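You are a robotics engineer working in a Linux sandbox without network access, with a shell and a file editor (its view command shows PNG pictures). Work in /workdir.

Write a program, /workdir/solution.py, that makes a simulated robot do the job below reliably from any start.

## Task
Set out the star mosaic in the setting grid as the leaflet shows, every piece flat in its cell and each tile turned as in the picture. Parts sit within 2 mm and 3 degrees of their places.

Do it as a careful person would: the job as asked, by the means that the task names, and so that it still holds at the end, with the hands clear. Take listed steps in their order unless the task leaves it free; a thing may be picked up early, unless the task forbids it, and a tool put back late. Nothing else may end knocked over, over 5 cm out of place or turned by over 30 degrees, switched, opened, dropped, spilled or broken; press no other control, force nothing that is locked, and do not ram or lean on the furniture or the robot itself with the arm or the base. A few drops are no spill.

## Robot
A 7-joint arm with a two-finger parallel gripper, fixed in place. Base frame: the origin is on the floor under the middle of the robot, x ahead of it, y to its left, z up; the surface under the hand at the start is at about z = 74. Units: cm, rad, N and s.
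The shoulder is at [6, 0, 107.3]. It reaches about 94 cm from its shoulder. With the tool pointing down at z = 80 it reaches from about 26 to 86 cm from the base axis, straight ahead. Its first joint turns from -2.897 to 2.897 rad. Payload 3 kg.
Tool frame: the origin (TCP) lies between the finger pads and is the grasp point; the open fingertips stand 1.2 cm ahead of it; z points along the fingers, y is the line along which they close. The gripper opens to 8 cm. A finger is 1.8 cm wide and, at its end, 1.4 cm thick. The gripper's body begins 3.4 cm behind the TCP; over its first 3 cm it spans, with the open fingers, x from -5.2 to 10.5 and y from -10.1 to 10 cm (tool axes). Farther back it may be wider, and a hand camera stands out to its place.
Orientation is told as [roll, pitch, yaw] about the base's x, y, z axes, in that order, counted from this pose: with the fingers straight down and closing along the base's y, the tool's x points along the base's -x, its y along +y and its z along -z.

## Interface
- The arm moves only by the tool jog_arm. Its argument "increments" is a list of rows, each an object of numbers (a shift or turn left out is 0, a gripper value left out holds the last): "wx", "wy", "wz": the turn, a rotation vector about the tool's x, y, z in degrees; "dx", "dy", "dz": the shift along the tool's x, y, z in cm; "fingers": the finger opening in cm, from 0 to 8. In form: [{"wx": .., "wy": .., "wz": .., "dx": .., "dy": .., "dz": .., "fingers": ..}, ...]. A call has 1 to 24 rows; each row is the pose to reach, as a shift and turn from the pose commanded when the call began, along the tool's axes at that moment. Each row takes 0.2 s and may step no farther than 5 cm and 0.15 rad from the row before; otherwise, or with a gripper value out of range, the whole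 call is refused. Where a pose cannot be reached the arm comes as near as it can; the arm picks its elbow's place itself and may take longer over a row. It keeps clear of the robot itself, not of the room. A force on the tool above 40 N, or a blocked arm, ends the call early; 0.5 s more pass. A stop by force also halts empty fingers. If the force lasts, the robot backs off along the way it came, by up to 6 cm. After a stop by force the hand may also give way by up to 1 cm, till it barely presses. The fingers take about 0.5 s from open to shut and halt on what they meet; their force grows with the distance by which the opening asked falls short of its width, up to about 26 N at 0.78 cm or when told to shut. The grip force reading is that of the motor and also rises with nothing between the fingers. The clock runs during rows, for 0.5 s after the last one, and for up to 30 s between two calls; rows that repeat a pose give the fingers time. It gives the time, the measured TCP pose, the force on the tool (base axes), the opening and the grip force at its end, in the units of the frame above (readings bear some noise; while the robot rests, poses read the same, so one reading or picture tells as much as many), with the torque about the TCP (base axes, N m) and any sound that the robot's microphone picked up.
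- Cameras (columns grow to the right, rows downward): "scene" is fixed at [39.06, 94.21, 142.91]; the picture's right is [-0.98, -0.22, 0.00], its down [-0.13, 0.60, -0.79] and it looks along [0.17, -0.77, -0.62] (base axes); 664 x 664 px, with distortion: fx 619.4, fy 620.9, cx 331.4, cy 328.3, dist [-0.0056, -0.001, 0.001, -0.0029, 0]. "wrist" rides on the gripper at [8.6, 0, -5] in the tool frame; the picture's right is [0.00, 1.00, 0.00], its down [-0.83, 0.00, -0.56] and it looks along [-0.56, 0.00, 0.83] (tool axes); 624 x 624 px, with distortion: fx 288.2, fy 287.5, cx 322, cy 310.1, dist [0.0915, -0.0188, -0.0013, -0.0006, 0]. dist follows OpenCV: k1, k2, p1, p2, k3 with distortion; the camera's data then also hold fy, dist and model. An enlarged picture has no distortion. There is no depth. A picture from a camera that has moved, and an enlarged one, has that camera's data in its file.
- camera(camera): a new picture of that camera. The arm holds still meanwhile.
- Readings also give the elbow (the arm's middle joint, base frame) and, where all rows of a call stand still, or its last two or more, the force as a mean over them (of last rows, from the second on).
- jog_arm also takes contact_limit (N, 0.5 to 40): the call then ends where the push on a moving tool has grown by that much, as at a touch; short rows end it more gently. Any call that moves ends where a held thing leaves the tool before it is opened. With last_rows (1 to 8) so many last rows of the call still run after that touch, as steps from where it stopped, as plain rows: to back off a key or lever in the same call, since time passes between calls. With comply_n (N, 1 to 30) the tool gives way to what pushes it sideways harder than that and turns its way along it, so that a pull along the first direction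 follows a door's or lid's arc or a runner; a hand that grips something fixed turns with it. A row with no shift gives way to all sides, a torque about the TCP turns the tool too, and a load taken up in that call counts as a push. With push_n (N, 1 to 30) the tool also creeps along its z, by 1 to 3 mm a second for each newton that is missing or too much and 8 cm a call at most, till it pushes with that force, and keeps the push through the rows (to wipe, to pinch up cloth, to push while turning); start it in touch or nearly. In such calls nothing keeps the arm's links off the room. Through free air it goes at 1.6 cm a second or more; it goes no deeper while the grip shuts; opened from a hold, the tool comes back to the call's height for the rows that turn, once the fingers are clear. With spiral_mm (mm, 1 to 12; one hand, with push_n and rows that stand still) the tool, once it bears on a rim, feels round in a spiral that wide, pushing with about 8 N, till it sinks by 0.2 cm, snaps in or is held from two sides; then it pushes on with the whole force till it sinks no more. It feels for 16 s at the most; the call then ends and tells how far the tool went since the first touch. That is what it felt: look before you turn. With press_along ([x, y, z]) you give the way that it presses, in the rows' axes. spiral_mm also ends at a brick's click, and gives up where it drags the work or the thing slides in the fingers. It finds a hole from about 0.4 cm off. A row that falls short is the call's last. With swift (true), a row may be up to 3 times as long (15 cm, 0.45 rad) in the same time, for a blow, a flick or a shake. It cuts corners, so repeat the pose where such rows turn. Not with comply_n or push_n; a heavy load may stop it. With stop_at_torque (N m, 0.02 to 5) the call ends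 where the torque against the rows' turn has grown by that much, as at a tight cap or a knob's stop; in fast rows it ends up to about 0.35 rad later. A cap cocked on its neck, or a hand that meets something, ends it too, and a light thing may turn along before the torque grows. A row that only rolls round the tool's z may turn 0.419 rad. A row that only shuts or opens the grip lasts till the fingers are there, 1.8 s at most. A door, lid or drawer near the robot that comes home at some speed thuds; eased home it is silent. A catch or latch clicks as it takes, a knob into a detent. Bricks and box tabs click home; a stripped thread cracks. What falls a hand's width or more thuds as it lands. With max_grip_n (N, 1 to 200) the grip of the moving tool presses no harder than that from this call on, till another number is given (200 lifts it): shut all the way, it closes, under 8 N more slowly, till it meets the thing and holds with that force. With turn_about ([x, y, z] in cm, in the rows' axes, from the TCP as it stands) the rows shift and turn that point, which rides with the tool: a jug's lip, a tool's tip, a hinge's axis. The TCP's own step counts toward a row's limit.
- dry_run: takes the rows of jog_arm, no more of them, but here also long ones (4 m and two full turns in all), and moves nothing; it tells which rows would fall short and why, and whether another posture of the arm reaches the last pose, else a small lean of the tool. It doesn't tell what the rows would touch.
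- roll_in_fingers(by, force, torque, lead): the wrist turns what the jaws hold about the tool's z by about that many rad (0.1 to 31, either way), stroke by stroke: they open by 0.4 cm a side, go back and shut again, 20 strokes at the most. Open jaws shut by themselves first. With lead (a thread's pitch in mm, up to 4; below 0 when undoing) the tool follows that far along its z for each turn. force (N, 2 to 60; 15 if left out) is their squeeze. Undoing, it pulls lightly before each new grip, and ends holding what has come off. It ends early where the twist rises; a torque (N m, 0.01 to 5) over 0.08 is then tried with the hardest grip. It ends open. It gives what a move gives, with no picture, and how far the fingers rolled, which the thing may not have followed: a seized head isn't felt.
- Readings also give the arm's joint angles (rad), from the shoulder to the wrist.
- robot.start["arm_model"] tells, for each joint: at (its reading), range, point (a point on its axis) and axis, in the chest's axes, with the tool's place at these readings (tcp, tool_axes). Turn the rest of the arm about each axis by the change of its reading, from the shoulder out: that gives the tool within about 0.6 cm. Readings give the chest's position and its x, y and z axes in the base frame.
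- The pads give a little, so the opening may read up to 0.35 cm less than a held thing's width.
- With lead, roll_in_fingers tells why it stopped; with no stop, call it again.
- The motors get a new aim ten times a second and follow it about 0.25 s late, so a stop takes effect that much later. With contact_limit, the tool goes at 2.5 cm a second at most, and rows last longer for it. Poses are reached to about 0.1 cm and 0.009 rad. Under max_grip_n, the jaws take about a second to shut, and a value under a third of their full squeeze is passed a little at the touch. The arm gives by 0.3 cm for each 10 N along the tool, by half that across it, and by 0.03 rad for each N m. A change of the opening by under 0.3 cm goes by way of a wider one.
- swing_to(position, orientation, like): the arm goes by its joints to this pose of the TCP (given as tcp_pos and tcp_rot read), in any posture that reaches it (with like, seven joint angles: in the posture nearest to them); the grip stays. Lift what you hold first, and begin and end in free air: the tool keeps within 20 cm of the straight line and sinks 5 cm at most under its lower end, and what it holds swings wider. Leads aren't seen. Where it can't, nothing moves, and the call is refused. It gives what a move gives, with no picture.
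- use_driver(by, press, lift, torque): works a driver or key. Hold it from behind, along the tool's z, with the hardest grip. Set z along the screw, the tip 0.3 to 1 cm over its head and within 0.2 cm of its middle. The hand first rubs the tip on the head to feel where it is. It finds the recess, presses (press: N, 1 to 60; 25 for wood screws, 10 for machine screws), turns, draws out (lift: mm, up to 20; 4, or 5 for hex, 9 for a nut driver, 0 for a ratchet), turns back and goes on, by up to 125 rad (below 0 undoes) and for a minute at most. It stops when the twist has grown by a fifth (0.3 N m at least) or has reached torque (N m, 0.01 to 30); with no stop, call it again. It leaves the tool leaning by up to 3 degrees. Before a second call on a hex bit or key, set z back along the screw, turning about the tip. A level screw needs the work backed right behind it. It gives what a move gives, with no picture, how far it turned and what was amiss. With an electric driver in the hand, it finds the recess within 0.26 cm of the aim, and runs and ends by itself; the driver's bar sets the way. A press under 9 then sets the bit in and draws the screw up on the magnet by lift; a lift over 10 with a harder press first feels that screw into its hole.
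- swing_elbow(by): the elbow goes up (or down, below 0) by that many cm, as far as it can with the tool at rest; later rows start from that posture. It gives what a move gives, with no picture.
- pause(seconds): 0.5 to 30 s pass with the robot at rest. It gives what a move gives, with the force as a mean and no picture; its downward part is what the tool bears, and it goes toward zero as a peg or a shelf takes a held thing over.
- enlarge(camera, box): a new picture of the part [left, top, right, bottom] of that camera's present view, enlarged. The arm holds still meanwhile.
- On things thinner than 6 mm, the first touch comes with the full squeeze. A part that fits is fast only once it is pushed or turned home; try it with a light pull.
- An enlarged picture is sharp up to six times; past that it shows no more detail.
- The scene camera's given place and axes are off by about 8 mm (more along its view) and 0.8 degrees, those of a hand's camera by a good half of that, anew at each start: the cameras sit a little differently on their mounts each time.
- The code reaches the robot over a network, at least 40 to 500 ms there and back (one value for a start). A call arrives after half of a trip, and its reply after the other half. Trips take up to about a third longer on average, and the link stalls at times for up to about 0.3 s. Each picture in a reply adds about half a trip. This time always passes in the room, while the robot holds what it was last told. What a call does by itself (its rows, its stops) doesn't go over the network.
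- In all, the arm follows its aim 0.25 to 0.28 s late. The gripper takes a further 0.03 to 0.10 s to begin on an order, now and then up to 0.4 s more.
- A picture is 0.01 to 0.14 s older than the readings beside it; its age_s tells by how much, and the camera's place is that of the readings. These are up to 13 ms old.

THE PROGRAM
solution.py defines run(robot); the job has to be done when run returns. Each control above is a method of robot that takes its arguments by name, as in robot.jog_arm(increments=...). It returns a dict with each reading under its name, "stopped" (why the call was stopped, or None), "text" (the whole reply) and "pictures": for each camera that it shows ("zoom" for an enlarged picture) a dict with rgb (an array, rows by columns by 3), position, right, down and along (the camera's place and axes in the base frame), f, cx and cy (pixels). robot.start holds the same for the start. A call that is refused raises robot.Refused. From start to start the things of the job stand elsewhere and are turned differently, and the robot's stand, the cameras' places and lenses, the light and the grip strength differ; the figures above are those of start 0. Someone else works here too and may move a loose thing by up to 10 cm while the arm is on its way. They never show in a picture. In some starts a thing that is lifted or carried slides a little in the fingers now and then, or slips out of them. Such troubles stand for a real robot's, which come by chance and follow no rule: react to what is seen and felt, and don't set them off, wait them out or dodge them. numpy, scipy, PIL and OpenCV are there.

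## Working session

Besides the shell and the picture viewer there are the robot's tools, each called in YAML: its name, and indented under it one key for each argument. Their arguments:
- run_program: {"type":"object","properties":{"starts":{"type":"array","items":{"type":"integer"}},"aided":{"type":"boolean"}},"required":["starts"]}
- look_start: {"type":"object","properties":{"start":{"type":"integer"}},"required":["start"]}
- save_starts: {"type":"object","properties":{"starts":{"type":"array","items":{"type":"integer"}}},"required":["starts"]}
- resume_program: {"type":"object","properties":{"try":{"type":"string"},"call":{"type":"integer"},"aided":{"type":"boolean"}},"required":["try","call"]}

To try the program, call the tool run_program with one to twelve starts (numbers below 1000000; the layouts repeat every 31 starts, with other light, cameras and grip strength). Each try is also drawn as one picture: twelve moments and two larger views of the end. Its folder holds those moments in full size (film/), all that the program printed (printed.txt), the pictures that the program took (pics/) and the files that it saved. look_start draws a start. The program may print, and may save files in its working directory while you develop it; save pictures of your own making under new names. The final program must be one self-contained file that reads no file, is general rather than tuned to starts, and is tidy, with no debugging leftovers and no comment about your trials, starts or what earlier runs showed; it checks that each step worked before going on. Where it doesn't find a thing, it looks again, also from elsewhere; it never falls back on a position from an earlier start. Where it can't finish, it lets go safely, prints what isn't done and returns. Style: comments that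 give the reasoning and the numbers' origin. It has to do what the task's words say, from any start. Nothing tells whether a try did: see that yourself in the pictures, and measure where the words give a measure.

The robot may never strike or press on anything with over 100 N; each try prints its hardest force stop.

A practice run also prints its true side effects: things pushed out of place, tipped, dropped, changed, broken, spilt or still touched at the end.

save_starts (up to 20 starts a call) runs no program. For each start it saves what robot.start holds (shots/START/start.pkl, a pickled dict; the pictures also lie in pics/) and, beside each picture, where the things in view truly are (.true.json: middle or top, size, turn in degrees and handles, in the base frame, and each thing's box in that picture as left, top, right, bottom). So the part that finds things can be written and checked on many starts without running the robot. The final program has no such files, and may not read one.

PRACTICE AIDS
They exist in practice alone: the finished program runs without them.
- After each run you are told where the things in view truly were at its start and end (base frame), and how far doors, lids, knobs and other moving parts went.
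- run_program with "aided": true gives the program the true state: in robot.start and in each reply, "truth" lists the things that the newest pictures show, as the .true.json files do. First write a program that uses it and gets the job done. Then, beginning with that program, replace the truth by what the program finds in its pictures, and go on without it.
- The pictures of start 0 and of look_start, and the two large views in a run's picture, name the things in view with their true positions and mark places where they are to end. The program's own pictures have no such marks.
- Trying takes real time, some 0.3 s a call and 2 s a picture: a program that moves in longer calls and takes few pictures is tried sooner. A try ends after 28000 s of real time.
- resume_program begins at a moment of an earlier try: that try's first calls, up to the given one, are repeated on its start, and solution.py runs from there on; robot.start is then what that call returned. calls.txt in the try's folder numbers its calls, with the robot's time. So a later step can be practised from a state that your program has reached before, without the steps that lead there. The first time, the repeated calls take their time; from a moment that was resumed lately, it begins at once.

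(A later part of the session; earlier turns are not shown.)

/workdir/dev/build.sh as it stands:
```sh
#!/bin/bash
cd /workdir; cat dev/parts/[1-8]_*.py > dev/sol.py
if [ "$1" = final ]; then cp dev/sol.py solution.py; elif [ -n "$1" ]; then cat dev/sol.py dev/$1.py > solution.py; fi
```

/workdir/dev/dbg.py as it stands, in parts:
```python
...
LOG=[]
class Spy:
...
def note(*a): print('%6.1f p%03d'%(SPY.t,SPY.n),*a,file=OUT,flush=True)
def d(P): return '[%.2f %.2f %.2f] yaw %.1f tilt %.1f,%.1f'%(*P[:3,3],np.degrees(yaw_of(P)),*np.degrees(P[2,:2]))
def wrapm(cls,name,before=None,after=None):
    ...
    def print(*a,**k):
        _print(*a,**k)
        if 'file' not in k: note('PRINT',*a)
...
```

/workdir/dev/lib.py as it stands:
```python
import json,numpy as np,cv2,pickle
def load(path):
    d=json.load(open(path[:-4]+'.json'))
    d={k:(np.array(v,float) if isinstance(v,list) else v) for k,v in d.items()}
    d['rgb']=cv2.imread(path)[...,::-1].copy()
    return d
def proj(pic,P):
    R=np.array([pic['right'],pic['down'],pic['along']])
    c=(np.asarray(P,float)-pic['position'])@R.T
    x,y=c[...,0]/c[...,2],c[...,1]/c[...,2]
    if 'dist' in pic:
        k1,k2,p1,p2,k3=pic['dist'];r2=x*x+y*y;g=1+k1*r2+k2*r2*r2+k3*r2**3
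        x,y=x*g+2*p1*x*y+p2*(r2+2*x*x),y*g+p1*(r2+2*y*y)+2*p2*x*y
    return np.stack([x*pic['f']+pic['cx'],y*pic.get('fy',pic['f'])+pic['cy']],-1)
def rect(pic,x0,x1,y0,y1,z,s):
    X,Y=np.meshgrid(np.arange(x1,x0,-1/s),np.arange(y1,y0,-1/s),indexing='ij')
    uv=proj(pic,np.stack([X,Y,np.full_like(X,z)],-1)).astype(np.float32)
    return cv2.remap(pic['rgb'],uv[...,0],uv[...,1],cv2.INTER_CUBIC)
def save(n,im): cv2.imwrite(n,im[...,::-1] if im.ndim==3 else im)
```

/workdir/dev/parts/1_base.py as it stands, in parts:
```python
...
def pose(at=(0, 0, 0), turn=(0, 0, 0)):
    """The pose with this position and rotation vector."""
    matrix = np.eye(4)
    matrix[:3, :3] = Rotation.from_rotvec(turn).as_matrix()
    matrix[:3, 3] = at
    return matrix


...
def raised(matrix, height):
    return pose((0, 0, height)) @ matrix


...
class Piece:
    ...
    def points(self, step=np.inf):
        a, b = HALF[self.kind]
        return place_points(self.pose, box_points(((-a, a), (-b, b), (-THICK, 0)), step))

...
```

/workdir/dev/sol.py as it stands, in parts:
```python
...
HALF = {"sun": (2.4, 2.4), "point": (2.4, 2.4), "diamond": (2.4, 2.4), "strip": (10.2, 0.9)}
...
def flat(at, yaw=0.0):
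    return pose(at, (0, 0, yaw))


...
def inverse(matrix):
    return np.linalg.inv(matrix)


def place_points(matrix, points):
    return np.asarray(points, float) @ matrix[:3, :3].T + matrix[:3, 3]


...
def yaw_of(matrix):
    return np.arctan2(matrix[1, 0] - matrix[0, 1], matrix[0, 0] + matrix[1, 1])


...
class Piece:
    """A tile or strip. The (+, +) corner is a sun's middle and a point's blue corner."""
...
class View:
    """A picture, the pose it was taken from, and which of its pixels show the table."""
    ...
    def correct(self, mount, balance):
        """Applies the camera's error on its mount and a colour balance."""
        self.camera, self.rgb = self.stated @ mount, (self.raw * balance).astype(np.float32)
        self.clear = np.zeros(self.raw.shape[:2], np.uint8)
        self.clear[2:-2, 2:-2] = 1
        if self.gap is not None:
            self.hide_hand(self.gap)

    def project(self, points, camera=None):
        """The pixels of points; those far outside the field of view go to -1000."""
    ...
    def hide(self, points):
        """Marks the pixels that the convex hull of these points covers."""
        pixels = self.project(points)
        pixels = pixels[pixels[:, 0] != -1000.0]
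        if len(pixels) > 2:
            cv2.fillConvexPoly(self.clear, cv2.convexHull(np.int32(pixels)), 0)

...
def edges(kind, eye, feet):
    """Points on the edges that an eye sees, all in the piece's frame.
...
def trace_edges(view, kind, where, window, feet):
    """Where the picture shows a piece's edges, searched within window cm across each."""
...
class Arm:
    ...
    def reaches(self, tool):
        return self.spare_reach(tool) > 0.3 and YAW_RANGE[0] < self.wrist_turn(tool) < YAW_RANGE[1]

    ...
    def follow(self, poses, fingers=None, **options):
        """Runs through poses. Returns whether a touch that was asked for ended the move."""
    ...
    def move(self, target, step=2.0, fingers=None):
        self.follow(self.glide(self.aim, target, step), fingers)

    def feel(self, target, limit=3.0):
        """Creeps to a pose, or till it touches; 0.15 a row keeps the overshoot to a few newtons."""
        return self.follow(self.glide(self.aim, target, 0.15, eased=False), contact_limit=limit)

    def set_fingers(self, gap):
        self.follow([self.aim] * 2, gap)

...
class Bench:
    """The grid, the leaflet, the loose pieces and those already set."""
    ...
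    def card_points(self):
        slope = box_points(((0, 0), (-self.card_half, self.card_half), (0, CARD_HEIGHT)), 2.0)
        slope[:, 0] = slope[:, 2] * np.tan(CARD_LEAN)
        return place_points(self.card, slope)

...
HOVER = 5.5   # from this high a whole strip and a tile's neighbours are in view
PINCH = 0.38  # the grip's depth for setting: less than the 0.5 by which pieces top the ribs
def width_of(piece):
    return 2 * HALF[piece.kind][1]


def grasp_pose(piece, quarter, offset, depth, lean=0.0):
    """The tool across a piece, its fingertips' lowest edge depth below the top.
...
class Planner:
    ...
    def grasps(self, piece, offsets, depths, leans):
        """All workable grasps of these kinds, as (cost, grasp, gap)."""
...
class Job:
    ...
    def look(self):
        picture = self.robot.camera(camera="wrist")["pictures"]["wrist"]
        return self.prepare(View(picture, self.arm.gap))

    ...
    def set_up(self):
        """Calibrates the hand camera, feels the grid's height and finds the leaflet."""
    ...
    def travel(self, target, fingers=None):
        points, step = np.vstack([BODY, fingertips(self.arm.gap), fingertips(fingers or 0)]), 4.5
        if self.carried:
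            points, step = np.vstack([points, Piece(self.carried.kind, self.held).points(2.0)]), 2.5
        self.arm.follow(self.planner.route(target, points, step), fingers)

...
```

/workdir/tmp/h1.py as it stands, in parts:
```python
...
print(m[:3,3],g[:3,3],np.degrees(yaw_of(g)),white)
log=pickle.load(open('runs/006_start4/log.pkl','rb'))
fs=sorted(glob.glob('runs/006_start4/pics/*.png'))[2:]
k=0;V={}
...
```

```bash
cd /workdir; cut -c1-210 runs/008_start1/trace.txt | head -130
```

```text
  61.0 p008 touch 76.03
  66.1 p008 touch 76.05
  67.5 p008 scan 11 su1.00@66,-9,75.0 su1.00@90,-17,75.0 po1.00@63,31,75.0 po1.00@77,-19,75.0 di0.99@73,-8,75.0 po0.97@72,40,75.0 di0.96@85,38,75.0 po0.96@82,-11,75.0 di0.94@72,29,75.0 su0.94@80,28,75.0 po0.82@
  67.5 p008 scan 16 su1.00@80,28,75.0 di1.00@85,38,75.0 su1.00@49,40,75.0 po0.98@72,40,75.0 st0.98@75,45,75.0 di0.97@72,29,75.0 po0.97@62,39,75.0 di0.89@56,29,75.0 po0.89@63,31,75.0 st0.82@64,52,75.0
  67.5 p008 scan 19 su1.00@66,-9,75.0 st1.00@80,-33,75.0 di0.99@73,-8,75.0 po0.99@77,-19,75.0 po0.97@82,-11,75.0 st0.96@72,-24,75.0 po0.96@45,-0,75.0 po0.93@66,-19,75.0 po0.92@50,-18,75.0
  67.5 p008 mount [-0.375 -0.403 -0.189] [-0.0006  0.0041 -0.0054] grid [68.15 10.10 74.84] yaw 0.0 tilt 0.0,0.0 card [87.44 10.93 74.04] yaw 1.4 tilt 0.0,0.0 21.5 loose 19
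  67.5 p008     sun 1.00 [65.64 -8.58 75.04] yaw -165.9 tilt -0.0,-0.0
  67.5 p008     strip 1.00 [79.81 -32.53 75.04] yaw 14.8 tilt -0.0,0.0
  67.5 p008     diamond 0.99 [73.01 -7.62 75.04] yaw -2.7 tilt 0.0,0.0
  67.5 p008     point 0.99 [77.11 -18.98 75.04] yaw 85.6 tilt 0.0,-0.0
  67.5 p008     point 0.97 [82.42 -10.65 75.04] yaw -3.2 tilt 0.0,0.0
  67.5 p008     strip 0.96 [71.61 -24.45 75.04] yaw 2.2 tilt -0.0,-0.0
  67.5 p008     point 0.96 [44.77 -0.14 75.04] yaw 1.3 tilt 0.0,0.0
  67.5 p008     point 0.93 [66.20 -18.64 75.04] yaw -96.5 tilt -0.0,0.0
  67.5 p008     point 0.92 [50.40 -17.99 75.04] yaw -75.0 tilt -0.0,0.0
  67.5 p008     sun 1.00 [79.82 28.35 75.04] yaw -94.0 tilt -0.0,-0.0
  67.5 p008     diamond 1.00 [84.57 38.41 75.04] yaw 78.2 tilt 0.0,-0.0
  67.5 p008     sun 1.00 [48.86 39.64 75.04] yaw -163.6 tilt -0.0,0.0
  67.5 p008     point 0.98 [71.54 39.54 75.04] yaw 94.6 tilt -0.0,-0.0
  67.5 p008     strip 0.98 [75.27 45.43 75.04] yaw 4.2 tilt -0.0,0.0
  67.5 p008     diamond 0.97 [72.25 29.11 75.04] yaw 25.1 tilt 0.0,-0.0
  67.5 p008     point 0.97 [62.06 39.12 75.04] yaw -75.4 tilt 0.0,0.0
  67.5 p008     diamond 0.89 [55.64 28.62 75.04] yaw 4.8 tilt 0.0,-0.0
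  67.5 p008     point 0.89 [63.15 31.43 75.04] yaw -81.2 tilt -0.0,0.0
  67.5 p008     strip 0.82 [64.46 51.97 75.04] yaw 169.4 tilt 0.0,0.0
  67.5 p008 ===== step 2, sun 1
  67.5 p008 plan True sun 1.00 [65.64 -8.58 75.04] yaw -165.9 tilt -0.0,-0.0 | grasp [65.64 -8.58 75.86] yaw 14.1 tilt 0.0,0.0 gap 6.0 
  74.5 p009 scan 19 su1.00@66,-9,75.0 di0.92@73,-8,75.0 po0.88@66,-19,75.0
  74.5 p009 plan True sun 1.00 [65.65 -8.56 75.04] yaw -165.8 tilt 0.0,0.0 | grasp [65.65 -8.56 75.86] yaw 14.2 tilt -0.0,-0.0 gap 6.0 
  83.2 p009 picked gap 4.69 held [-0.13 0.00 -0.79] yaw -180.0 tilt 0.0,0.0
  85.4 p009 PRINT step 2, sun 1: stopped in row 8: the held thing left the tool; the commanded pose is now the measured one
  88.3 p010 scan 19 su0.98@68,-1,76.3 di0.91@73,-8,75.0
  88.3 p010 plan True sun 0.98 [67.59 -0.68 76.33] yaw -170.7 tilt -0.3,0.7 | grasp [67.59 -0.68 77.15] yaw 9.3 tilt 0.3,-0.7 gap 6.0 
  90.4 p011 scan 19 su0.98@68,-1,76.4 di0.80@73,-8,75.0
  90.4 p011 plan True sun 0.98 [67.54 -0.67 76.38] yaw -170.8 tilt -0.1,0.9 | grasp [67.54 -0.66 77.20] yaw 9.2 tilt 0.1,-0.9 gap 6.0 
  99.5 p011 picked gap 4.69 held [-0.06 0.00 -0.88] yaw -180.0 tilt 0.0,-0.0
 102.7 p012 held 0.93 [0.26 0.06 -1.08] yaw 179.6 tilt -0.6,-1.2 | in grid [2.89 2.33 2.95] yaw 179.4 tilt -0.9,-0.9 | lag [ 0.   -0.4  -0.06]
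 106.4 p013 held 0.90 [0.31 0.06 -1.11] yaw 179.1 tilt -1.2,-0.6 | in grid [2.72 2.29 1.32] yaw 179.4 tilt -0.8,0.7 | lag [ 0.1  -0.38 -0.  ]
 111.3 p014 held 0.79 [0.36 0.04 -1.13] yaw 178.7 tilt -1.7,-1.0 | in grid [2.67 2.48 1.23] yaw 179.5 tilt -0.5,-0.1 | lag [ 0.12 -0.35 -0.  ]
 117.5 p014 touch 77.35
 117.5 p014 proud 0.310
 118.7 p015 inspect True
 118.7 p015 PRINT step 2, sun 1: the piece is not seated (+0.31)
 120.8 p016 scan 19 su0.99@71,13,76.1 su0.98@80,28,75.0
 120.8 p016 plan True sun 0.99 [70.55 12.70 76.10] yaw -178.8 tilt 6.6,0.8 | grasp [70.64 12.71 76.91] yaw 1.2 tilt -6.6,-0.8 gap 6.0 
 123.2 p017 scan 19 su1.00@70,13,76.1
 123.2 p017 plan True sun 1.00 [70.50 12.69 76.11] yaw -178.8 tilt 6.2,0.5 | grasp [70.59 12.70 76.93] yaw 1.2 tilt -6.2,-0.5 gap 6.0 
 133.2 p017 picked gap 4.7 held [-0.02 -0.00 -0.82] yaw -180.0 tilt 0.0,-0.0
 135.0 p018 held 0.95 [0.32 0.05 -0.99] yaw -180.0 tilt -0.8,-0.6 | in grid [2.93 2.35 2.90] yaw 179.7 tilt -0.9,-0.4 | lag [ 0.06 -0.37 -0.14]
 138.7 p019 held 0.88 [0.41 0.06 -1.04] yaw 179.4 tilt -1.4,-0.1 | in grid [2.70 2.27 1.32] yaw 179.1 tilt -0.6,0.6 | lag [ 0.06 -0.36 -0.  ]
 143.3 p020 held 0.86 [0.45 0.05 -1.06] yaw 179.5 tilt -1.8,-0.7 | in grid [2.67 2.46 1.24] yaw 179.7 tilt -0.5,-0.3 | lag [ 0.11 -0.4  -0.  ]
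 149.4 p020 touch 77.33
 149.4 p020 proud 0.290
 150.8 p021 inspect True
 150.8 p021 PRINT step 2, sun 1: the piece is not seated (+0.29)
 152.9 p022 scan 19 su0.99@80,28,75.0 su0.98@70,13,76.2
 152.9 p022 plan True sun 0.98 [70.41 12.65 76.22] yaw -178.0 tilt 6.7,0.2 | grasp [70.51 12.66 77.04] yaw 2.0 tilt -6.7,-0.2 gap 6.0 
 155.5 p023 scan 19 su0.99@70,13,76.2
 155.5 p023 plan True sun 0.99 [70.41 12.64 76.19] yaw -178.0 tilt 6.5,-0.5 | grasp [70.51 12.64 77.00] yaw 2.0 tilt -6.5,0.5 gap 6.0 
 165.0 p023 picked gap 4.74 held [-0.04 0.00 -0.79] yaw -180.0 tilt -0.0,0.0
 166.8 p024 held 0.95 [0.33 0.05 -1.02] yaw 179.2 tilt -0.6,0.5 | in grid [2.96 2.30 2.97] yaw 178.9 tilt -0.7,0.6 | lag [ 0.05 -0.43  0.02]
 170.6 p025 held 0.88 [0.41 0.07 -1.08] yaw 178.7 tilt -1.1,1.0 | in grid [2.70 2.30 1.31] yaw 179.3 tilt -0.4,0.7 | lag [ 0.03 -0.35 -0.  ]
 175.5 p026 held 0.84 [0.48 0.06 -1.11] yaw 178.9 tilt -1.6,0.3 | in grid [2.68 2.49 1.22] yaw -179.9 tilt -0.5,-0.3 | lag [ 0.08 -0.38 -0.  ]
 181.3 p026 touch 77.35
 181.3 p026 proud 0.310
 182.5 p027 inspect True
 182.5 p027 PRINT step 2, sun 1: the piece is not seated (+0.31)
 184.6 p028 scan 19 su0.99@80,28,75.0 su0.96@71,13,76.1
 184.6 p028 plan True sun 0.96 [70.57 12.72 76.07] yaw -179.6 tilt 0.9,0.0 | grasp [70.59 12.72 76.89] yaw 0.4 tilt -0.9,-0.0 gap 6.0 
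 186.9 p029 scan 19 su0.91@71,13,76.1
 186.9 p029 plan True sun 0.91 [70.57 12.68 76.06] yaw -179.8 tilt 1.3,0.2 | grasp [70.59 12.69 76.88] yaw 0.2 tilt -1.3,-0.2 gap 6.0 
 197.2 p029 picked gap 4.73 held [0.02 0.00 -0.72] yaw -180.0 tilt -0.0,-0.0
 198.7 p030 held 0.94 [0.44 0.04 -1.06] yaw 179.6 tilt -1.9,-0.3 | in grid [3.03 2.30 2.82] yaw 179.2 tilt -1.8,-0.0 | lag [ 0.05 -0.38  0.  ]
 202.5 p031 held 0.89 [0.48 0.05 -1.09] yaw 179.1 tilt -1.9,0.4 | in grid [2.69 2.25 1.36] yaw 179.3 tilt -0.1,0.6 | lag [ 0.11 -0.4  -0.  ]
 207.3 p032 held 0.87 [0.42 0.00 -1.01] yaw 179.0 tilt -2.2,-0.6 | in grid [2.56 2.46 1.35] yaw 179.6 tilt -0.2,-1.0 | lag [ 0.11 -0.38 -0.  ]
 212.4 p033 held 0.81 [0.49 0.01 -1.06] yaw 178.3 tilt -2.5,-0.1 | in grid [2.72 2.54 1.05] yaw 179.0 tilt -0.4,0.6 | lag [ 0.19 -0.37 -0.  ]
 217.1 p034 held 0.91 [0.39 0.00 -1.00] yaw 179.0 tilt -2.1,-0.4 | in grid [2.43 2.53 1.39] yaw -179.9 tilt 0.5,0.0 | lag [ 0.1  -0.32 -0.  ]
 226.9 p034 touch 77.34
 226.9 p034 proud 0.300
 228.3 p035 inspect True
 228.3 p035 PRINT step 2, sun 1: the piece is not seated (+0.30)
 230.5 p036 scan 19 su0.99@80,28,75.0 su0.97@70,13,76.2
 230.5 p036 plan True sun 0.97 [70.34 12.63 76.22] yaw -177.5 tilt 7.0,-0.0 | grasp [70.44 12.63 77.03] yaw 2.5 tilt -7.0,0.0 gap 6.0 
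 232.8 p037 scan 19 su0.97@70,13,76.2
 232.8 p037 plan True sun 0.97 [70.36 12.65 76.20] yaw -177.4 tilt 6.6,-0.3 | grasp [70.45 12.65 77.02] yaw 2.6 tilt -6.6,0.3 gap 6.0 
 241.7 p037 picked gap 4.7 held [-0.00 0.00 -0.82] yaw -180.0 tilt -0.0,-0.0
 243.5 p038 held 0.96 [0.32 0.05 -1.03] yaw 179.7 tilt -1.0,0.2 | in grid [2.95 2.39 2.99] yaw 179.7 tilt -1.0,0.4 | lag [ 0.08 -0.32 -0.01]
 247.1 p039 held 0.89 [0.41 0.07 -1.09] yaw 179.2 tilt -1.3,0.7 | in grid [2.66 2.22 1.34] yaw 179.2 tilt -0.4,0.5 | lag [ 0.04 -0.45 -0.  ]
 252.0 p040 held 0.84 [0.52 0.10 -1.17] yaw 179.7 tilt -1.8,0.4 | in grid [2.64 2.58 1.21] yaw -179.9 tilt -0.4,-0.1 | lag [ 0.02 -0.35 -0.  ]
 258.3 p040 touch 77.33
 258.3 p040 proud 0.290
 259.7 p041 inspect True
 259.7 p041 PRINT step 2, sun 1: the piece is not seated (+0.29)
 261.8 p042 scan 19 su0.99@71,13,76.1 su0.98@80,28,75.0
 261.8 p042 plan True sun 0.99 [70.58 12.70 76.10] yaw -178.7 tilt 6.2,0.5 | grasp [70.67 12.71 76.91] yaw 1.3 tilt -6.2,-0.5 gap 6.0 
 264.6 p043 scan 19 su0.99@71,13,76.1
 264.6 p043 plan True sun 0.99 [70.57 12.68 76.12] yaw -178.7 tilt 6.0,-0.1 | grasp [70.66 12.68 76.93] yaw 1.3 tilt -6.0,0.1 gap 6.0 
 274.0 p043 picked gap 4.72 held [0.00 0.00 -0.90] yaw -180.0 tilt 0.0,-0.0
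 275.8 p044 held 0.94 [0.33 0.05 -1.06] yaw 178.8 tilt -1.2,0.6 | in grid [2.96 2.25 2.97] yaw 178.5 tilt -1.3,1.0 | lag [ 0.08 -0.44 -0.06]
 279.3 p045 held 0.92 [0.38 0.06 -1.11] yaw 178.4 tilt -1.5,1.1 | in grid [2.69 2.25 1.35] yaw 179.1 tilt -0.3,0.7 | lag [ 0.07 -0.41 -0.  ]
 284.3 p046 held 0.94 [0.20 0.01 -0.96] yaw 178.6 tilt -0.9,0.7 | in grid [2.47 2.46 1.31] yaw 179.8 tilt 0.4,-0.5 | lag [ 0.15 -0.4  -0.  ]
 291.0 p046 touch 77.03
 291.0 p046 proud -0.010
 292.4 p047 inspect True
 292.4 p047 ===== step 2, sun 2
 292.4 p047 plan True sun 1.00 [48.86 39.64 75.04] yaw -163.6 tilt -0.0,0.0 | grasp [48.86 39.64 75.86] yaw 106.4 tilt -0.0,-0.0 gap 6.0 
 297.2 p048 scan 17 
 297.2 p048 plan False sun 0.98 [79.90 28.33 75.04] yaw -94.1 tilt 0.0,-0.0 | grasp [79.75 28.34 75.54] yaw -4.1 tilt 6.9,-0.0 gap 6.0 | goal [56.56 46.04 75.04] yaw -94.1 tilt -0.0,0.0
 304.5 p049 scan 17 su1.00@80,28,75.0 di0.99@72,29,75.0 di0.99@85,38,75.0
 304.5 p049 plan False sun 1.00 [79.89 28.37 75.04] yaw -94.5 tilt -0.0,-0.0 | grasp [79.75 28.38 75.54] yaw -4.5 tilt 6.9,0.0 gap 6.0 | goal [56.56 46.04 75.04] yaw -94.5 tilt -0.0,0.0
 310.3 p049 PRINT step 2, sun 2: a finger met something beside the piece
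 313.7 p050 scan 17 di1.00@72,29,75.0 di0.95@85,38,75.0 su0.95@77,35,75.0
 313.7 p050 plan False sun 0.95 [77.33 34.79 75.04] yaw -92.4 tilt 0.0,-0.0 | grasp [77.19 34.79 75.54] yaw -2.4 tilt 6.9,-0.0 gap 6.0 | goal [56.56 46.04 75.04] yaw -92.4 tilt -0.0,0.0
 317.9 p051 scan 17 su1.00@77,35,75.0 po1.00@72,40,75.0 di0.94@72,29,75.0 di0.88@85,38,75.0
 317.9 p051 plan False sun 1.00 [77.33 34.79 75.04] yaw -92.5 tilt -0.0,-0.0 | grasp [77.19 34.80 75.54] yaw -2.5 tilt 6.9,0.0 gap 6.0 | goal [56.56 46.04 75.04] yaw -92.5 tilt -0.0,0.0
 329.0 p051 picked gap 4.74 held [0.10 0.00 -0.52] yaw -90.0 tilt -0.0,-6.9
 339.4 p051 plan True sun 0.00 [56.56 46.04 75.04] yaw -92.5 tilt -0.0,0.0 | grasp [56.56 46.04 75.86] yaw -2.5 tilt 0.0,0.0 gap 6.0 
 340.5 p052 scan 18 su1.00@57,46,75.0 su0.93@49,40,75.0 st0.72@62,52,76.1
 340.5 p052 plan True sun 1.00 [56.75 45.79 75.04] yaw -92.5 tilt -0.0,-0.0 | grasp [56.75 45.79 75.86] yaw -2.5 tilt -0.0,0.0 gap 6.0 
 349.5 p052 picked gap 4.71 held [-0.05 0.00 -0.87] yaw -90.0 tilt -0.0,-0.0
 355.1 p053 held 0.91 [0.17 -0.03 -0.98] yaw -88.5 tilt -1.4,0.5 | in grid [-2.34 2.38 3.18] yaw -88.8 tilt -1.1,0.7 | lag [ 0.07 -0.23  0.11]
 359.0 p054 held 0.84 [0.17 0.00 -0.95] yaw -89.7 tilt 0.1,1.3 | in grid [-2.58 2.31 1.36] yaw -91.4 tilt 1.6,1.3 | lag [ 0.03 -0.38 -0.  ]
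 364.0 p055 held 0.84 [0.24 -0.02 -1.01] yaw -88.7 tilt -0.8,0.8 | in grid [-2.45 2.55 1.06] yaw -89.3 tilt -0.6,-0.4 | lag [ 0.15 -0.3  -0.  ]
 368.9 p056 held 0.84 [0.14 0.01 -0.92] yaw -89.9 tilt 0.2,1.2 | in grid [-2.76 2.60 1.40] yaw -91.3 tilt 0.9,0.5 | lag [ 0.08 -0.26 -0.  ]
 373.9 p057 held 0.82 [0.39 -0.02 -1.11] yaw -87.7 tilt -1.5,1.5 | in grid [-2.30 2.52 0.90] yaw -88.0 tilt -1.5,0.6 | lag [ 0.15 -0.25 -0.  ]
 384.6 p057 touch 77.02
 384.6 p057 proud -0.020
 386.0 p058 inspect True
 386.0 p058 ===== step 2, sun 3
 386.0 p058 plan True sun 0.93 [48.90 39.65 75.04] yaw -163.7 tilt -0.0,-0.0 | grasp [48.90 39.65 75.86] yaw 106.3 tilt 0.0,-0.0 gap 6.0 
```

```bash
cd /workdir; cat > dev/off.py <<'E'
import sys,glob,pickle,time,json;sys.path.insert(0,'/workdir/dev')
import lib,sol
from sol import *
np.set_printoptions(precision=3,suppress=True,linewidth=200)
def d(P): return '[%.2f %.2f %.2f] yaw %.1f tilt %.1f,%.1f'%(*P[:3,3],np.degrees(yaw_of(P)),*np.degrees(P[2,:2]))
def tpieces(tr):
    th=tr['things'] if isinstance(tr,dict) else tr
    out=[]
    for t in th:
        k=t['name'].split()[0].replace('border','strip')
        if k in HALF:
            p=Piece(k,flat(np.add(t['centre'],(0,0,.5)),np.radians(t['yaw'])+np.pi));p.tilt=t.get('tilt',0);out.append(p)
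    return out
class Run:
    def __init__(s,name):
        s.dir=glob.glob(f'/workdir/runs/{name}*')[0]
        s.log=pickle.load(open(s.dir+'/log.pkl','rb'))
        s.files=sorted(glob.glob(s.dir+'/pics/*.png'))[2:]
        s.gap={e[1]:e[2] for e in s.log if e[0]=='look'}
        cams=[e for e in s.log if e[0]=='call' and e[1]=='camera']
        s.truth={i+1:tpieces(e[3].get('truth') or []) for i,e in enumerate(cams)}
        su=[e for e in s.log if e[0]=='setup']
        if su: _,s.mount,s.balance,s.grid,s.card,s.half=su[0]
    def bench(s): return Bench(s.grid,s.card,s.half)
    def view(s,n):
        v=View(lib.load(s.files[n-1]),s.gap.get(n));v.correct(s.mount,s.balance);v.hide(s.bench().card_points());return v
def show(v,pieces=(),feet=False):
    im=np.clip(v.rgb,0,255).astype(np.uint8).copy();im[v.clear==0]//=2
    for q in pieces:
        pts=edges(q.kind,(inverse(q.pose)@v.camera)[:3,3],feet)[0]
        for p in v.project(place_points(q.pose,pts)): cv2.circle(im,(int(p[0]*8),int(p[1]*8)),6,(0,255,0),-1,16,3)
    return im
def sheet(ims,cols=3,size=624,name='/workdir/tmp/a.png'):
    ims=[cv2.resize(i,(size,size),interpolation=cv2.INTER_AREA) for i in ims]
    while len(ims)%cols: ims.append(ims[0]*0)
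    lib.save(name,np.vstack([np.hstack(ims[k:k+cols]) for k in range(0,len(ims),cols)]))
E
cat > tmp/s.py <<'E'
import sys;sys.path.insert(0,'/workdir/dev')
from off import *
r=Run(sys.argv[1]);ns=list(map(int,sys.argv[2:]))
sheet([show(r.view(n)) for n in ns],min(3,len(ns)),624 if len(ns)<7 else 500)
E
python3 tmp/s.py 008 2 4 12 48 52 59; cut -c1-210 runs/008_start1/trace.txt | sed -n '130,150p'
```

```text
 386.0 p058 plan True sun 0.93 [48.90 39.65 75.04] yaw -163.7 tilt -0.0,-0.0 | grasp [48.90 39.65 75.86] yaw 106.3 tilt 0.0,-0.0 gap 6.0 
 390.8 p059 scan 16 
 397.1 p060 scan 17 di0.98@85,38,75.0 di0.95@73,-8,75.0 di0.94@72,29,75.0 st0.76@65,-1,76.9
 403.2 p061 scan 18 su1.00@49,40,75.0 di1.00@85,38,75.0 po0.99@72,40,75.0 po0.97@62,39,75.0 st0.97@75,45,75.0 di0.97@72,29,75.0 po0.91@63,31,75.0 di0.88@56,29,75.0 st0.80@64,52,75.0
 403.2 p061 plan True sun 1.00 [48.87 39.63 75.04] yaw -163.6 tilt -0.0,0.0 | grasp [48.87 39.63 75.86] yaw 106.4 tilt -0.0,-0.0 gap 6.0 
 403.2 p061 plan True sun 1.00 [48.87 39.63 75.04] yaw -163.6 tilt -0.0,0.0 | grasp [48.87 39.63 75.86] yaw 106.4 tilt -0.0,-0.0 gap 6.0 
 409.2 p062 scan 17 
 415.5 p063 scan 17 di0.99@85,38,75.0 di0.96@73,-8,75.0 di0.93@72,29,75.0 st0.93@65,-1,77.0
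 421.2 p064 scan 18 su1.00@49,40,75.0 di0.99@85,38,75.0 po0.99@72,40,75.0 po0.98@62,39,75.0 st0.97@75,45,75.0 di0.96@72,29,75.0 po0.91@63,31,75.0 di0.90@56,29,75.0 st0.80@64,52,75.0
 421.2 p064 plan True sun 1.00 [48.86 39.65 75.04] yaw -163.6 tilt -0.0,0.0 | grasp [48.86 39.65 75.86] yaw 106.4 tilt -0.0,-0.0 gap 6.0 
 421.2 p064 plan True sun 1.00 [48.86 39.65 75.04] yaw -163.6 tilt -0.0,0.0 | grasp [48.86 39.65 75.86] yaw 106.4 tilt -0.0,-0.0 gap 6.0 
 427.1 p065 scan 17 
 433.4 p066 scan 17 di0.97@73,-8,75.0 di0.96@85,38,75.0 di0.94@72,29,75.0 st0.93@66,-1,77.0
 439.3 p067 scan 18 di1.00@85,38,75.0 su1.00@49,40,75.0 po0.99@72,40,75.0 st0.98@75,45,75.0 di0.97@72,29,75.0 po0.96@62,39,75.0 po0.91@63,31,75.0 di0.89@56,29,75.0 st0.79@64,52,75.0
 439.3 p067 plan True sun 1.00 [48.86 39.64 75.04] yaw -163.6 tilt -0.0,0.0 | grasp [48.86 39.64 75.86] yaw 106.4 tilt -0.0,-0.0 gap 6.0 
 439.3 p067 plan True sun 1.00 [48.86 39.64 75.04] yaw -163.6 tilt -0.0,0.0 | grasp [48.86 39.64 75.86] yaw 106.4 tilt -0.0,-0.0 gap 6.0 
 445.3 p068 scan 17 
 451.6 p069 scan 17 di0.97@85,38,75.0 di0.97@73,-8,75.0 di0.94@72,29,75.0 st0.91@66,-1,76.9
 457.4 p070 scan 18 di1.00@85,38,75.0 su1.00@49,40,75.0 po0.99@72,40,75.0 st0.98@75,45,75.0 po0.96@62,39,75.0 di0.96@72,29,75.0 po0.91@63,31,75.0 di0.91@56,29,75.0 st0.79@64,52,75.0
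 457.4 p070 plan True sun 1.00 [48.88 39.63 75.04] yaw -163.6 tilt -0.0,0.0 | grasp [48.88 39.63 75.86] yaw 106.4 tilt -0.0,-0.0 gap 6.0 
 457.4 p070 plan True sun 1.00 [48.88 39.63 75.04] yaw -163.6 tilt -0.0,0.0 | grasp [48.88 39.63 75.86] yaw 106.4 tilt -0.0,-0.0 gap 6.0 
```

View /workdir/tmp/a.png

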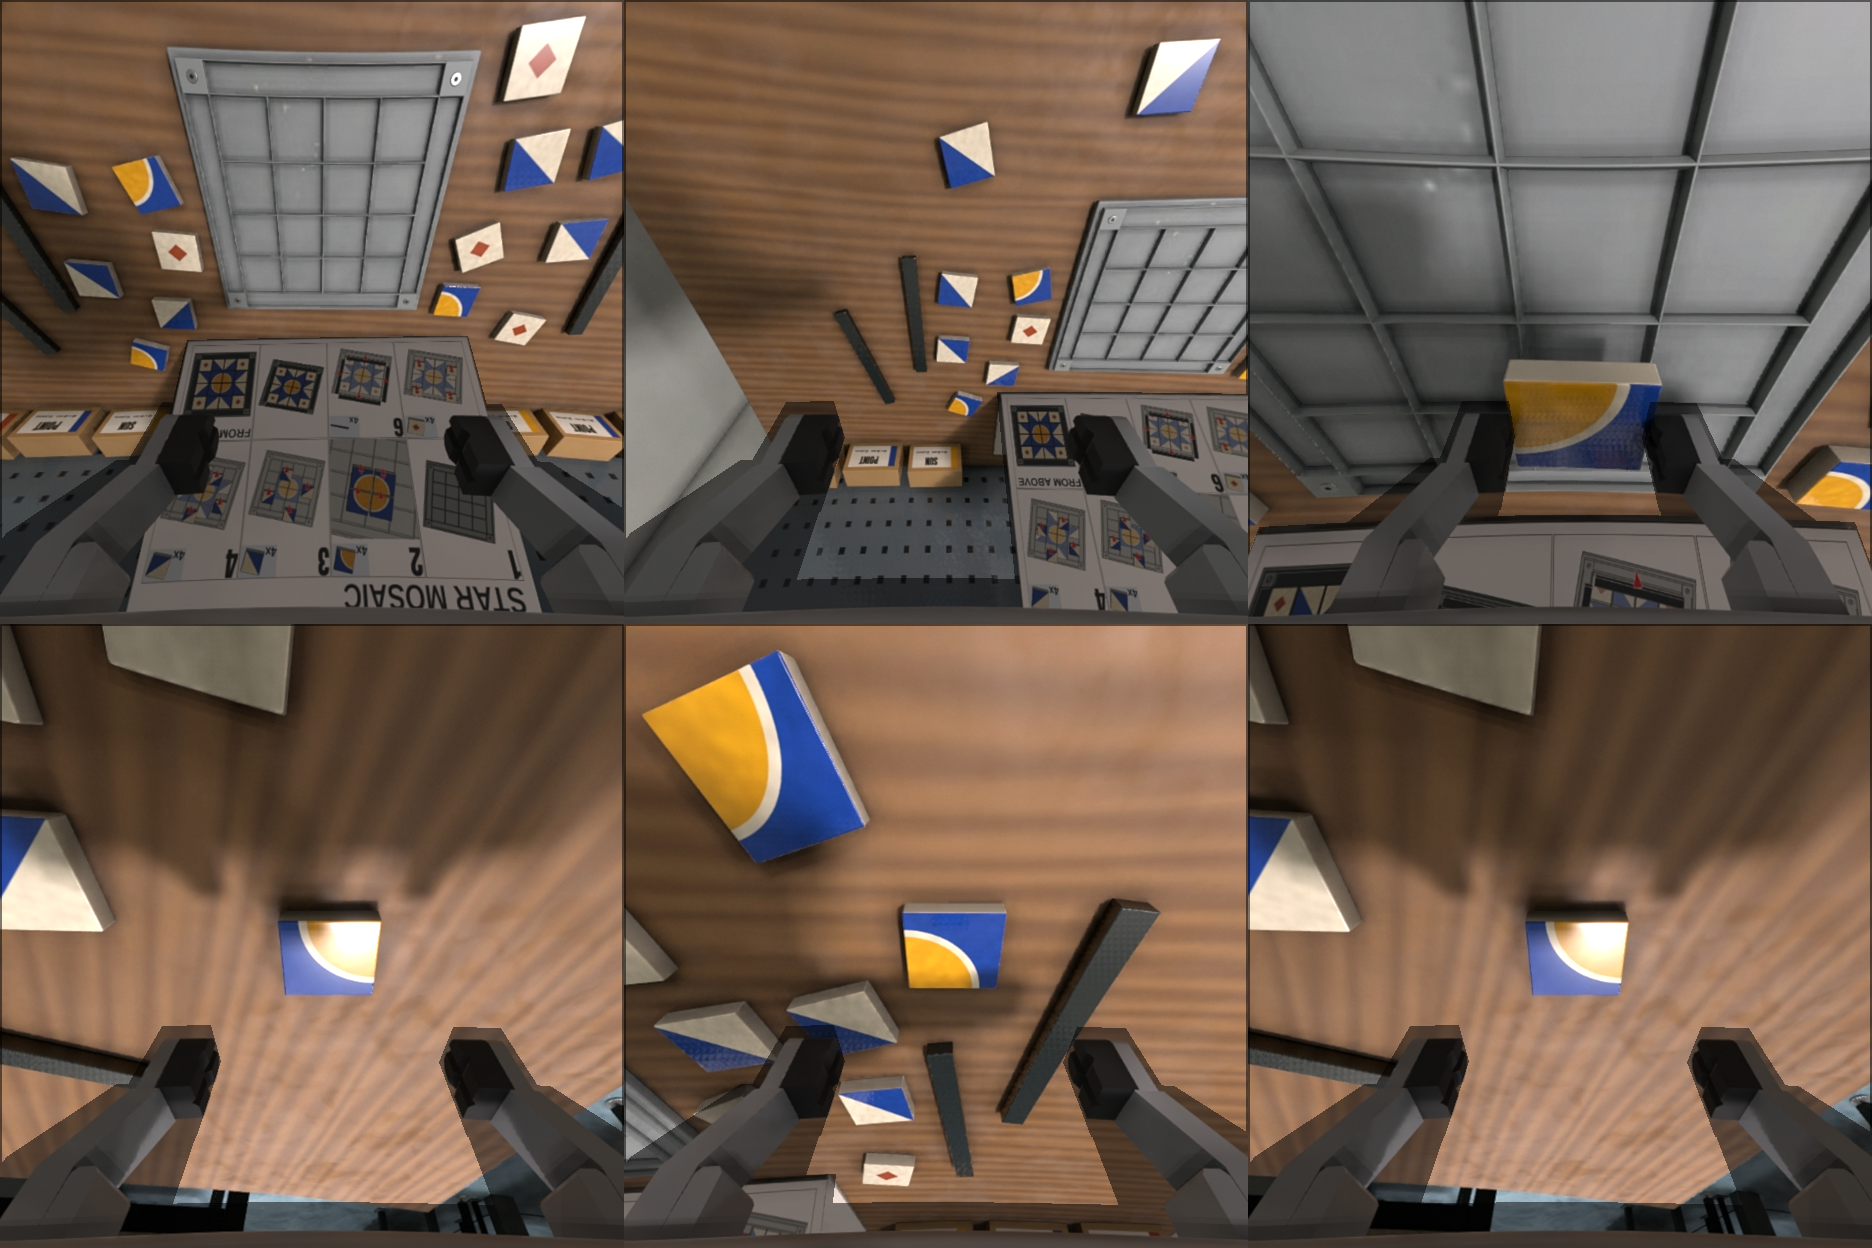

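```bash
cd /workdir; cat > tmp/e1.py <<'E'
import sys;sys.path.insert(0,'/workdir/dev')
from off import *
r=Run('008')
sol.BEVEL=0
def res(v,kind,P):
    t=trace_edges(v,kind,P,.2,True)
    e=np.sum((t.pixels-v.project(place_points(P,t.points)))*t.normals,1)
    return ' '.join('%s(%.1f,%.1f,%.0f):%+.2fpx/%.0f s%.2f'%(n,*t.points[t.line==n].mean(0),np.median(e[t.line==n]),np.median(t.scale[t.line==n]),np.median(t.strength[t.line==n])) for n in np.unique(t.line))
picks=[e for e in r.log if e[0]=='pick']
for e in picks:
    n=e[1]
    v=r.view(n);print('hover',n,res(v,e[2],e[3]))
    v=r.view(n+1);print('   hand',res(v,e[2],v.tool@e[4]))
v=r.view(53);P=v.tool@picks[-1][4]
im=cv2.resize(np.clip(v.rgb,0,255).astype(np.uint8)[340:490,230:430],None,fx=8,fy=8,interpolation=cv2.INTER_CUBIC)
for p in v.project(place_points(P,edges('sun',(inverse(P)@v.camera)[:3,3],True)[0])): cv2.circle(im,(int((p[0]-230+.5)*8),int((p[1]-340+.5)*8)),2,(0,255,0),-1)
lib.save('tmp/a.png',im)
E
python3 tmp/e1.py
```

```text
hover 9 0(0.0,2.4,0):+0.42px/20 s1.41 1(-2.4,0.0,0):+0.66px/13 s0.52 2(0.0,-2.4,0):+0.60px/20 s0.53 3(2.4,0.0,0):+0.41px/19 s0.62 4(2.4,0.0,-1):+1.99px/18 s0.24 5(0.2,0.2,0):-0.16px/17 s0.49 6(-0.1,-0.1,0):-0.47px/17 s1.04
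   hand 0(0.0,2.4,0):-1.28px/30 s0.42 1(-2.4,0.0,0):+0.13px/16 s0.10 2(0.0,-2.4,0):+0.49px/29 s0.02 3(2.4,0.0,0):+0.79px/24 s0.34 4(2.4,0.0,-1):+1.44px/23 s0.08 5(0.2,0.2,0):-4.61px/21 s0.12 6(-0.1,-0.1,0):-7.34px/21 s0.00
hover 11 0(0.0,2.4,0):+0.55px/20 s0.99 1(-2.4,0.0,0):+0.50px/13 s0.36 2(0.0,-2.4,0):+0.72px/20 s0.50 3(2.4,0.0,0):+0.48px/19 s0.46 4(2.4,0.0,-1):+1.54px/18 s0.81 5(0.2,0.2,0):-0.07px/17 s0.52 6(-0.1,-0.1,0):-0.40px/17 s1.09
   hand 0(0.3,2.4,0):+2.78px/32 s0.55 1(-2.4,0.0,0):+0.26px/16 s0.67 2(0.0,-2.4,0):+1.00px/29 s0.53 3(2.4,0.0,0):+1.69px/23 s0.45 4(2.4,0.0,-1):+2.97px/22 s0.71 5(0.2,0.2,0):-0.61px/21 s0.35 6(-0.1,-0.1,0):-0.75px/21 s0.72
hover 17 0(0.0,2.4,0):+0.61px/20 s1.38 1(-2.4,0.0,0):+0.49px/13 s0.30 2(0.0,-2.4,0):+0.68px/20 s0.58 3(2.4,0.0,0):+0.48px/18 s0.40 4(2.4,0.0,-1):+1.33px/17 s0.27 5(0.2,0.2,0):+0.10px/17 s0.56 6(-0.1,-0.1,0):-0.32px/16 s1.12
   hand 0(0.0,2.4,0):+2.63px/30 s0.58 1(-2.4,0.0,0):-0.65px/16 s0.77 2(-0.0,-2.4,0):+0.68px/29 s0.55 3(2.4,0.0,0):+3.35px/23 s0.48 4(2.4,0.0,-1):-0.84px/22 s0.04 5(0.2,0.2,0):-1.60px/21 s0.37 6(-0.1,-0.1,0):-1.69px/20 s0.74
hover 23 0(0.0,2.4,0):+0.65px/19 s1.32 1(-2.4,0.0,0):+0.28px/13 s0.29 2(0.0,-2.4,0):+0.36px/19 s0.55 3(2.4,0.0,0):+0.53px/18 s0.40 4(2.4,0.0,-1):+1.46px/17 s0.31 5(0.2,0.2,0):+0.23px/16 s0.56 6(-0.1,-0.1,0):-0.16px/16 s1.14
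   hand 0(0.0,2.4,0):+2.95px/30 s0.54 1(-2.4,0.0,0):+0.97px/16 s0.80 2(-0.3,-2.4,0):+2.76px/27 s0.54 3(2.4,0.0,0):+2.25px/23 s0.47 4(2.4,0.0,-1):+3.56px/22 s0.75 5(0.2,0.2,0):-0.53px/21 s0.36 6(-0.1,-0.1,0):-0.35px/21 s0.74
hover 29 0(0.0,2.4,0):+0.57px/20 s1.29 1(-2.4,0.0,0):+0.44px/13 s0.37 2(0.0,-2.4,0):+0.45px/20 s0.68 3(2.4,0.0,0):+0.61px/19 s0.53 4(2.4,0.0,-1):+2.79px/18 s0.37 5(0.2,0.2,0):+0.29px/17 s0.56 6(-0.1,-0.1,0):-0.09px/16 s1.16
   hand 0(-0.9,2.4,0):+4.09px/27 s0.49 1(-2.4,0.0,0):+1.97px/16 s0.84 2(-0.9,-2.4,0):+3.19px/27 s0.69 3(2.4,0.0,0):-0.82px/23 s0.47 4(2.4,0.0,-1):+1.67px/22 s0.78 5(0.2,0.2,0):+1.51px/21 s0.38 6(-0.1,-0.1,0):+1.46px/20 s0.73
hover 37 0(0.0,2.4,0):+0.58px/19 s1.35 1(-2.4,0.0,0):+0.45px/13 s0.31 2(0.0,-2.4,0):-0.05px/19 s0.59 3(2.4,0.0,0):+0.51px/18 s0.40 4(2.4,0.0,-1):+1.52px/17 s0.37 5(0.2,0.2,0):+0.13px/16 s0.57 6(-0.1,-0.1,0):-0.25px/16 s1.15
   hand 0(0.0,2.4,0):+2.78px/30 s0.58 1(-2.4,0.0,0):+0.59px/16 s0.96 2(-0.0,-2.4,0):+1.78px/29 s0.48 3(2.4,0.0,0):+1.49px/23 s0.50 4(2.4,0.0,-1):+2.88px/22 s0.79 5(0.2,0.2,0):-0.41px/21 s0.37 6(-0.1,-0.1,0):-0.39px/20 s0.75
hover 43 0(0.0,2.4,0):+0.59px/20 s1.31 1(-2.4,0.0,0):+0.54px/13 s0.32 2(0.0,-2.4,0):+0.63px/20 s0.58 3(2.4,0.0,0):+0.46px/18 s0.39 4(2.4,0.0,-1):+1.90px/17 s0.25 5(0.2,0.2,0):+0.12px/17 s0.56 6(-0.1,-0.1,0):-0.26px/16 s1.12
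   hand 0(-0.3,2.4,0):+1.72px/27 s0.56 1(-2.4,0.0,0):-0.90px/16 s0.91 2(-0.3,-2.4,0):+2.00px/27 s0.50 3(2.4,0.0,0):+2.44px/23 s0.46 4(2.4,0.0,-1):+3.54px/22 s0.80 5(0.2,0.2,0):-1.51px/21 s0.38 6(-0.1,-0.1,0):-1.49px/20 s0.73
hover 51 0(0.0,2.4,0):+0.49px/13 s0.69 1(-2.4,0.0,0):+0.19px/21 s0.58 2(0.0,-2.4,0):+0.46px/19 s0.65 3(0.0,-2.4,-1):+1.09px/19 s0.40 4(2.4,0.0,0):+0.47px/21 s1.58 5(0.2,0.2,0):+0.39px/18 s0.57 6(-0.1,-0.1,0):-0.06px/18 s1.16
   hand 0(0.0,2.4,0):+1.09px/16 s0.10 1(-2.4,0.0,0):+0.55px/29 s0.30 2(0.0,-2.4,0):+0.04px/23 s0.14 3(0.0,-2.4,-1):+0.21px/22 s0.02 4(2.4,0.0,0):-0.14px/29 s0.07 5(0.2,0.2,0):-2.77px/20 s0.01 6(-0.1,-0.1,0):-0.22px/21 s0.05
hover 52 0(0.0,2.4,0):+0.56px/13 s1.07 1(-2.4,0.0,0):+0.24px/20 s0.57 2(0.0,-2.4,0):+0.63px/19 s0.75 3(0.0,-2.4,-1):+0.87px/18 s0.38 4(2.4,0.0,0):+0.43px/20 s1.64 5(0.2,0.2,0):+0.25px/18 s0.55 6(-0.1,-0.1,0):-0.12px/18 s1.13
   hand 0(0.0,2.4,0):-0.27px/16 s0.52 1(-2.4,0.0,0):+0.10px/29 s0.52 2(0.0,-2.4,0):+2.10px/23 s0.98 3(0.0,-2.4,-1):+3.43px/22 s0.70 4(2.4,0.0,0):+1.99px/30 s0.32 5(0.2,0.2,0):+1.72px/22 s0.35 6(-0.1,-0.1,0):+1.84px/23 s0.81
```

View /workdir/tmp/a.png

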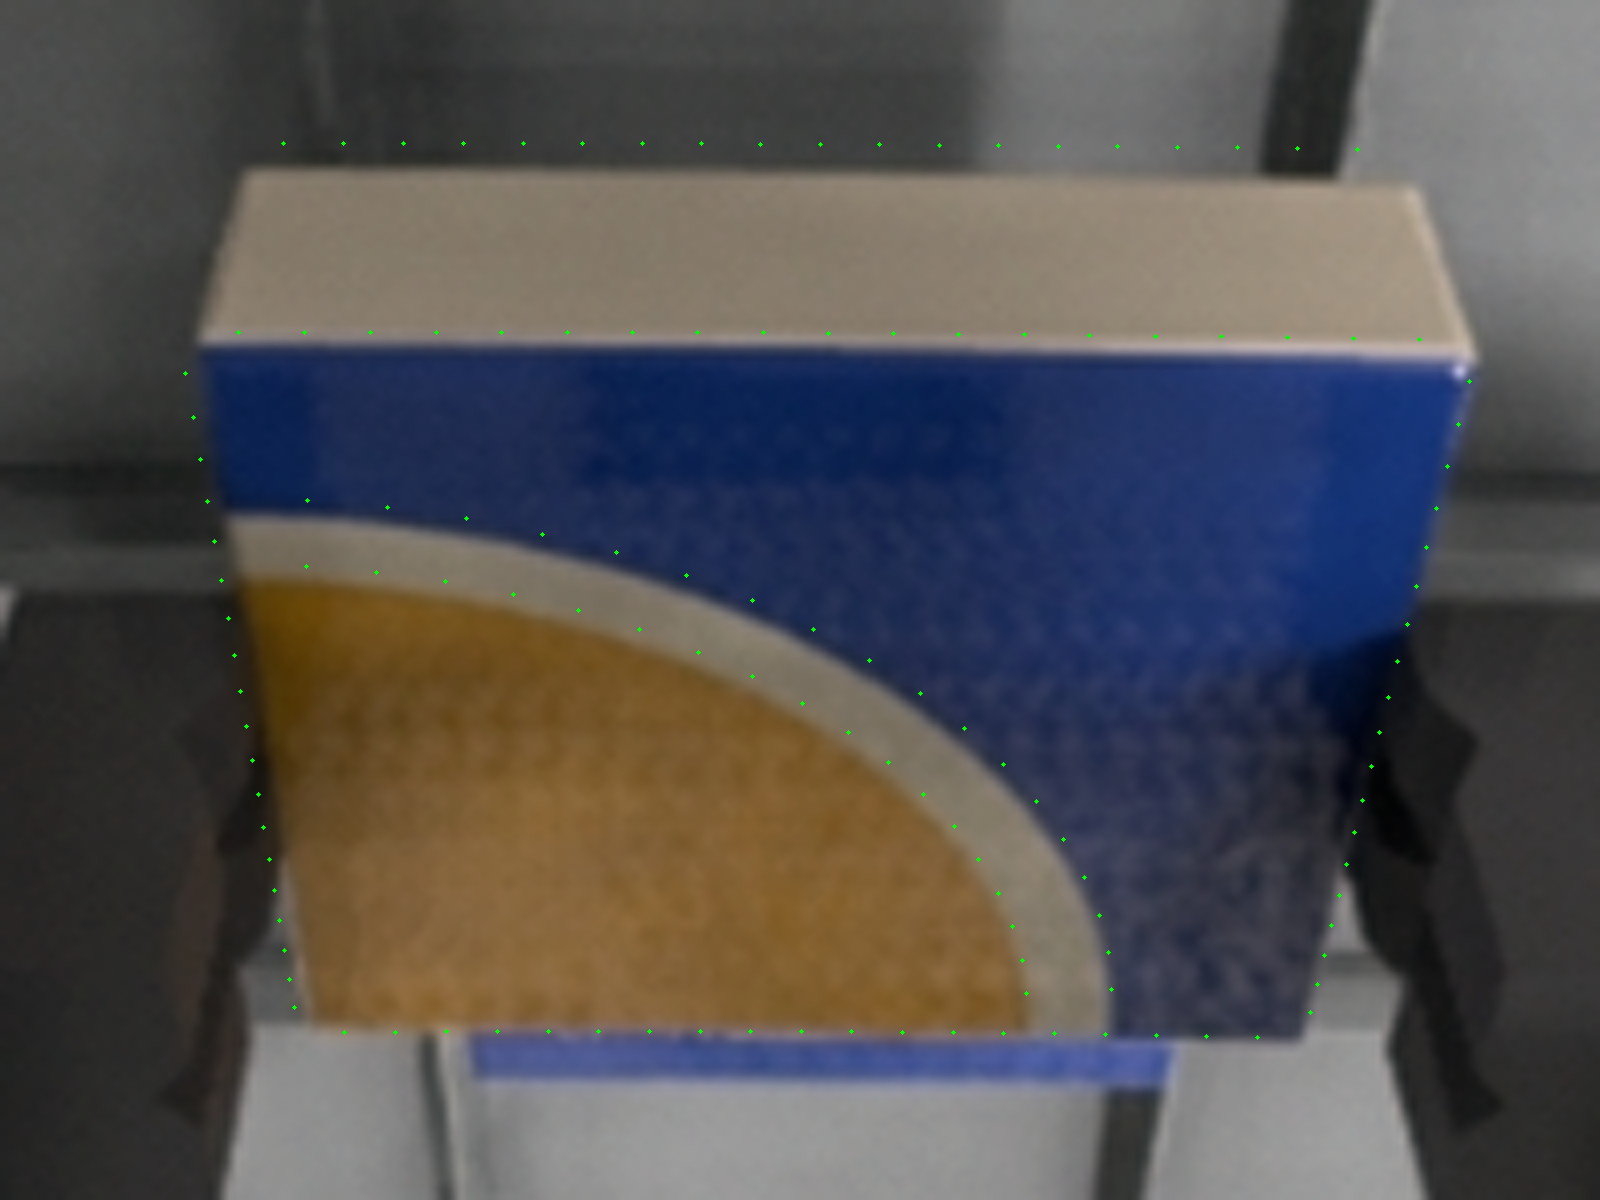

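```bash
cd /workdir; cat dev/dbg.py > dev/x1.py; cat >> dev/x1.py <<'E'
def work(self):
    self.set_up()
    arm=self.arm
    for kind in HALF:
        ps=[p for p in self.bench.loose if p.kind==kind]
        p=min(ps,key=lambda p:np.hypot(*p.pose[:2,3]))
        off=-1 if kind=='strip' else 0
        gs=[g for c,g,gap,_ in self.planner.grasps(p,(off,),(PINCH,),(0,))]
        allg=[grasp_pose(p,q,off,PINCH) for q in ((0,2) if kind=='strip' else range(4))]
        allg=sorted([g for g in allg if arm.reaches(g)],key=arm.wrist_turn)
        for g in allg:
            self.travel(raised(g,HOVER),fingers=8); arm.set_fingers(8); self.look(); LOG.append(('x','hover',SPY.n,kind,p.pose))
        for g in (gs[:1]+gs[-1:] if len(gs)>1 else gs):
          try:
            self.travel(raised(g,HOVER),fingers=width_of(p)+1)
            arm.move(raised(g,1.5)); arm.feel(g,4)
            self.look(); LOG.append(('x','open',SPY.n,kind,p.pose))
            arm.set_fingers(0)
            self.look(); LOG.append(('x','shut',SPY.n,kind,p.pose))
            arm.move(raised(g,1.5),1.0); arm.follow([arm.aim])
            self.look(); LOG.append(('x','up',SPY.n,kind,p.pose))
            arm.feel(g,4); arm.set_fingers(width_of(p)+1); arm.move(raised(g,HOVER))
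          except Setback as e:
            print(e); arm.move(raised(g,HOVER),fingers=8); break
Job.work=work
E
dev/build.sh x1
```

```text
(no output)
```

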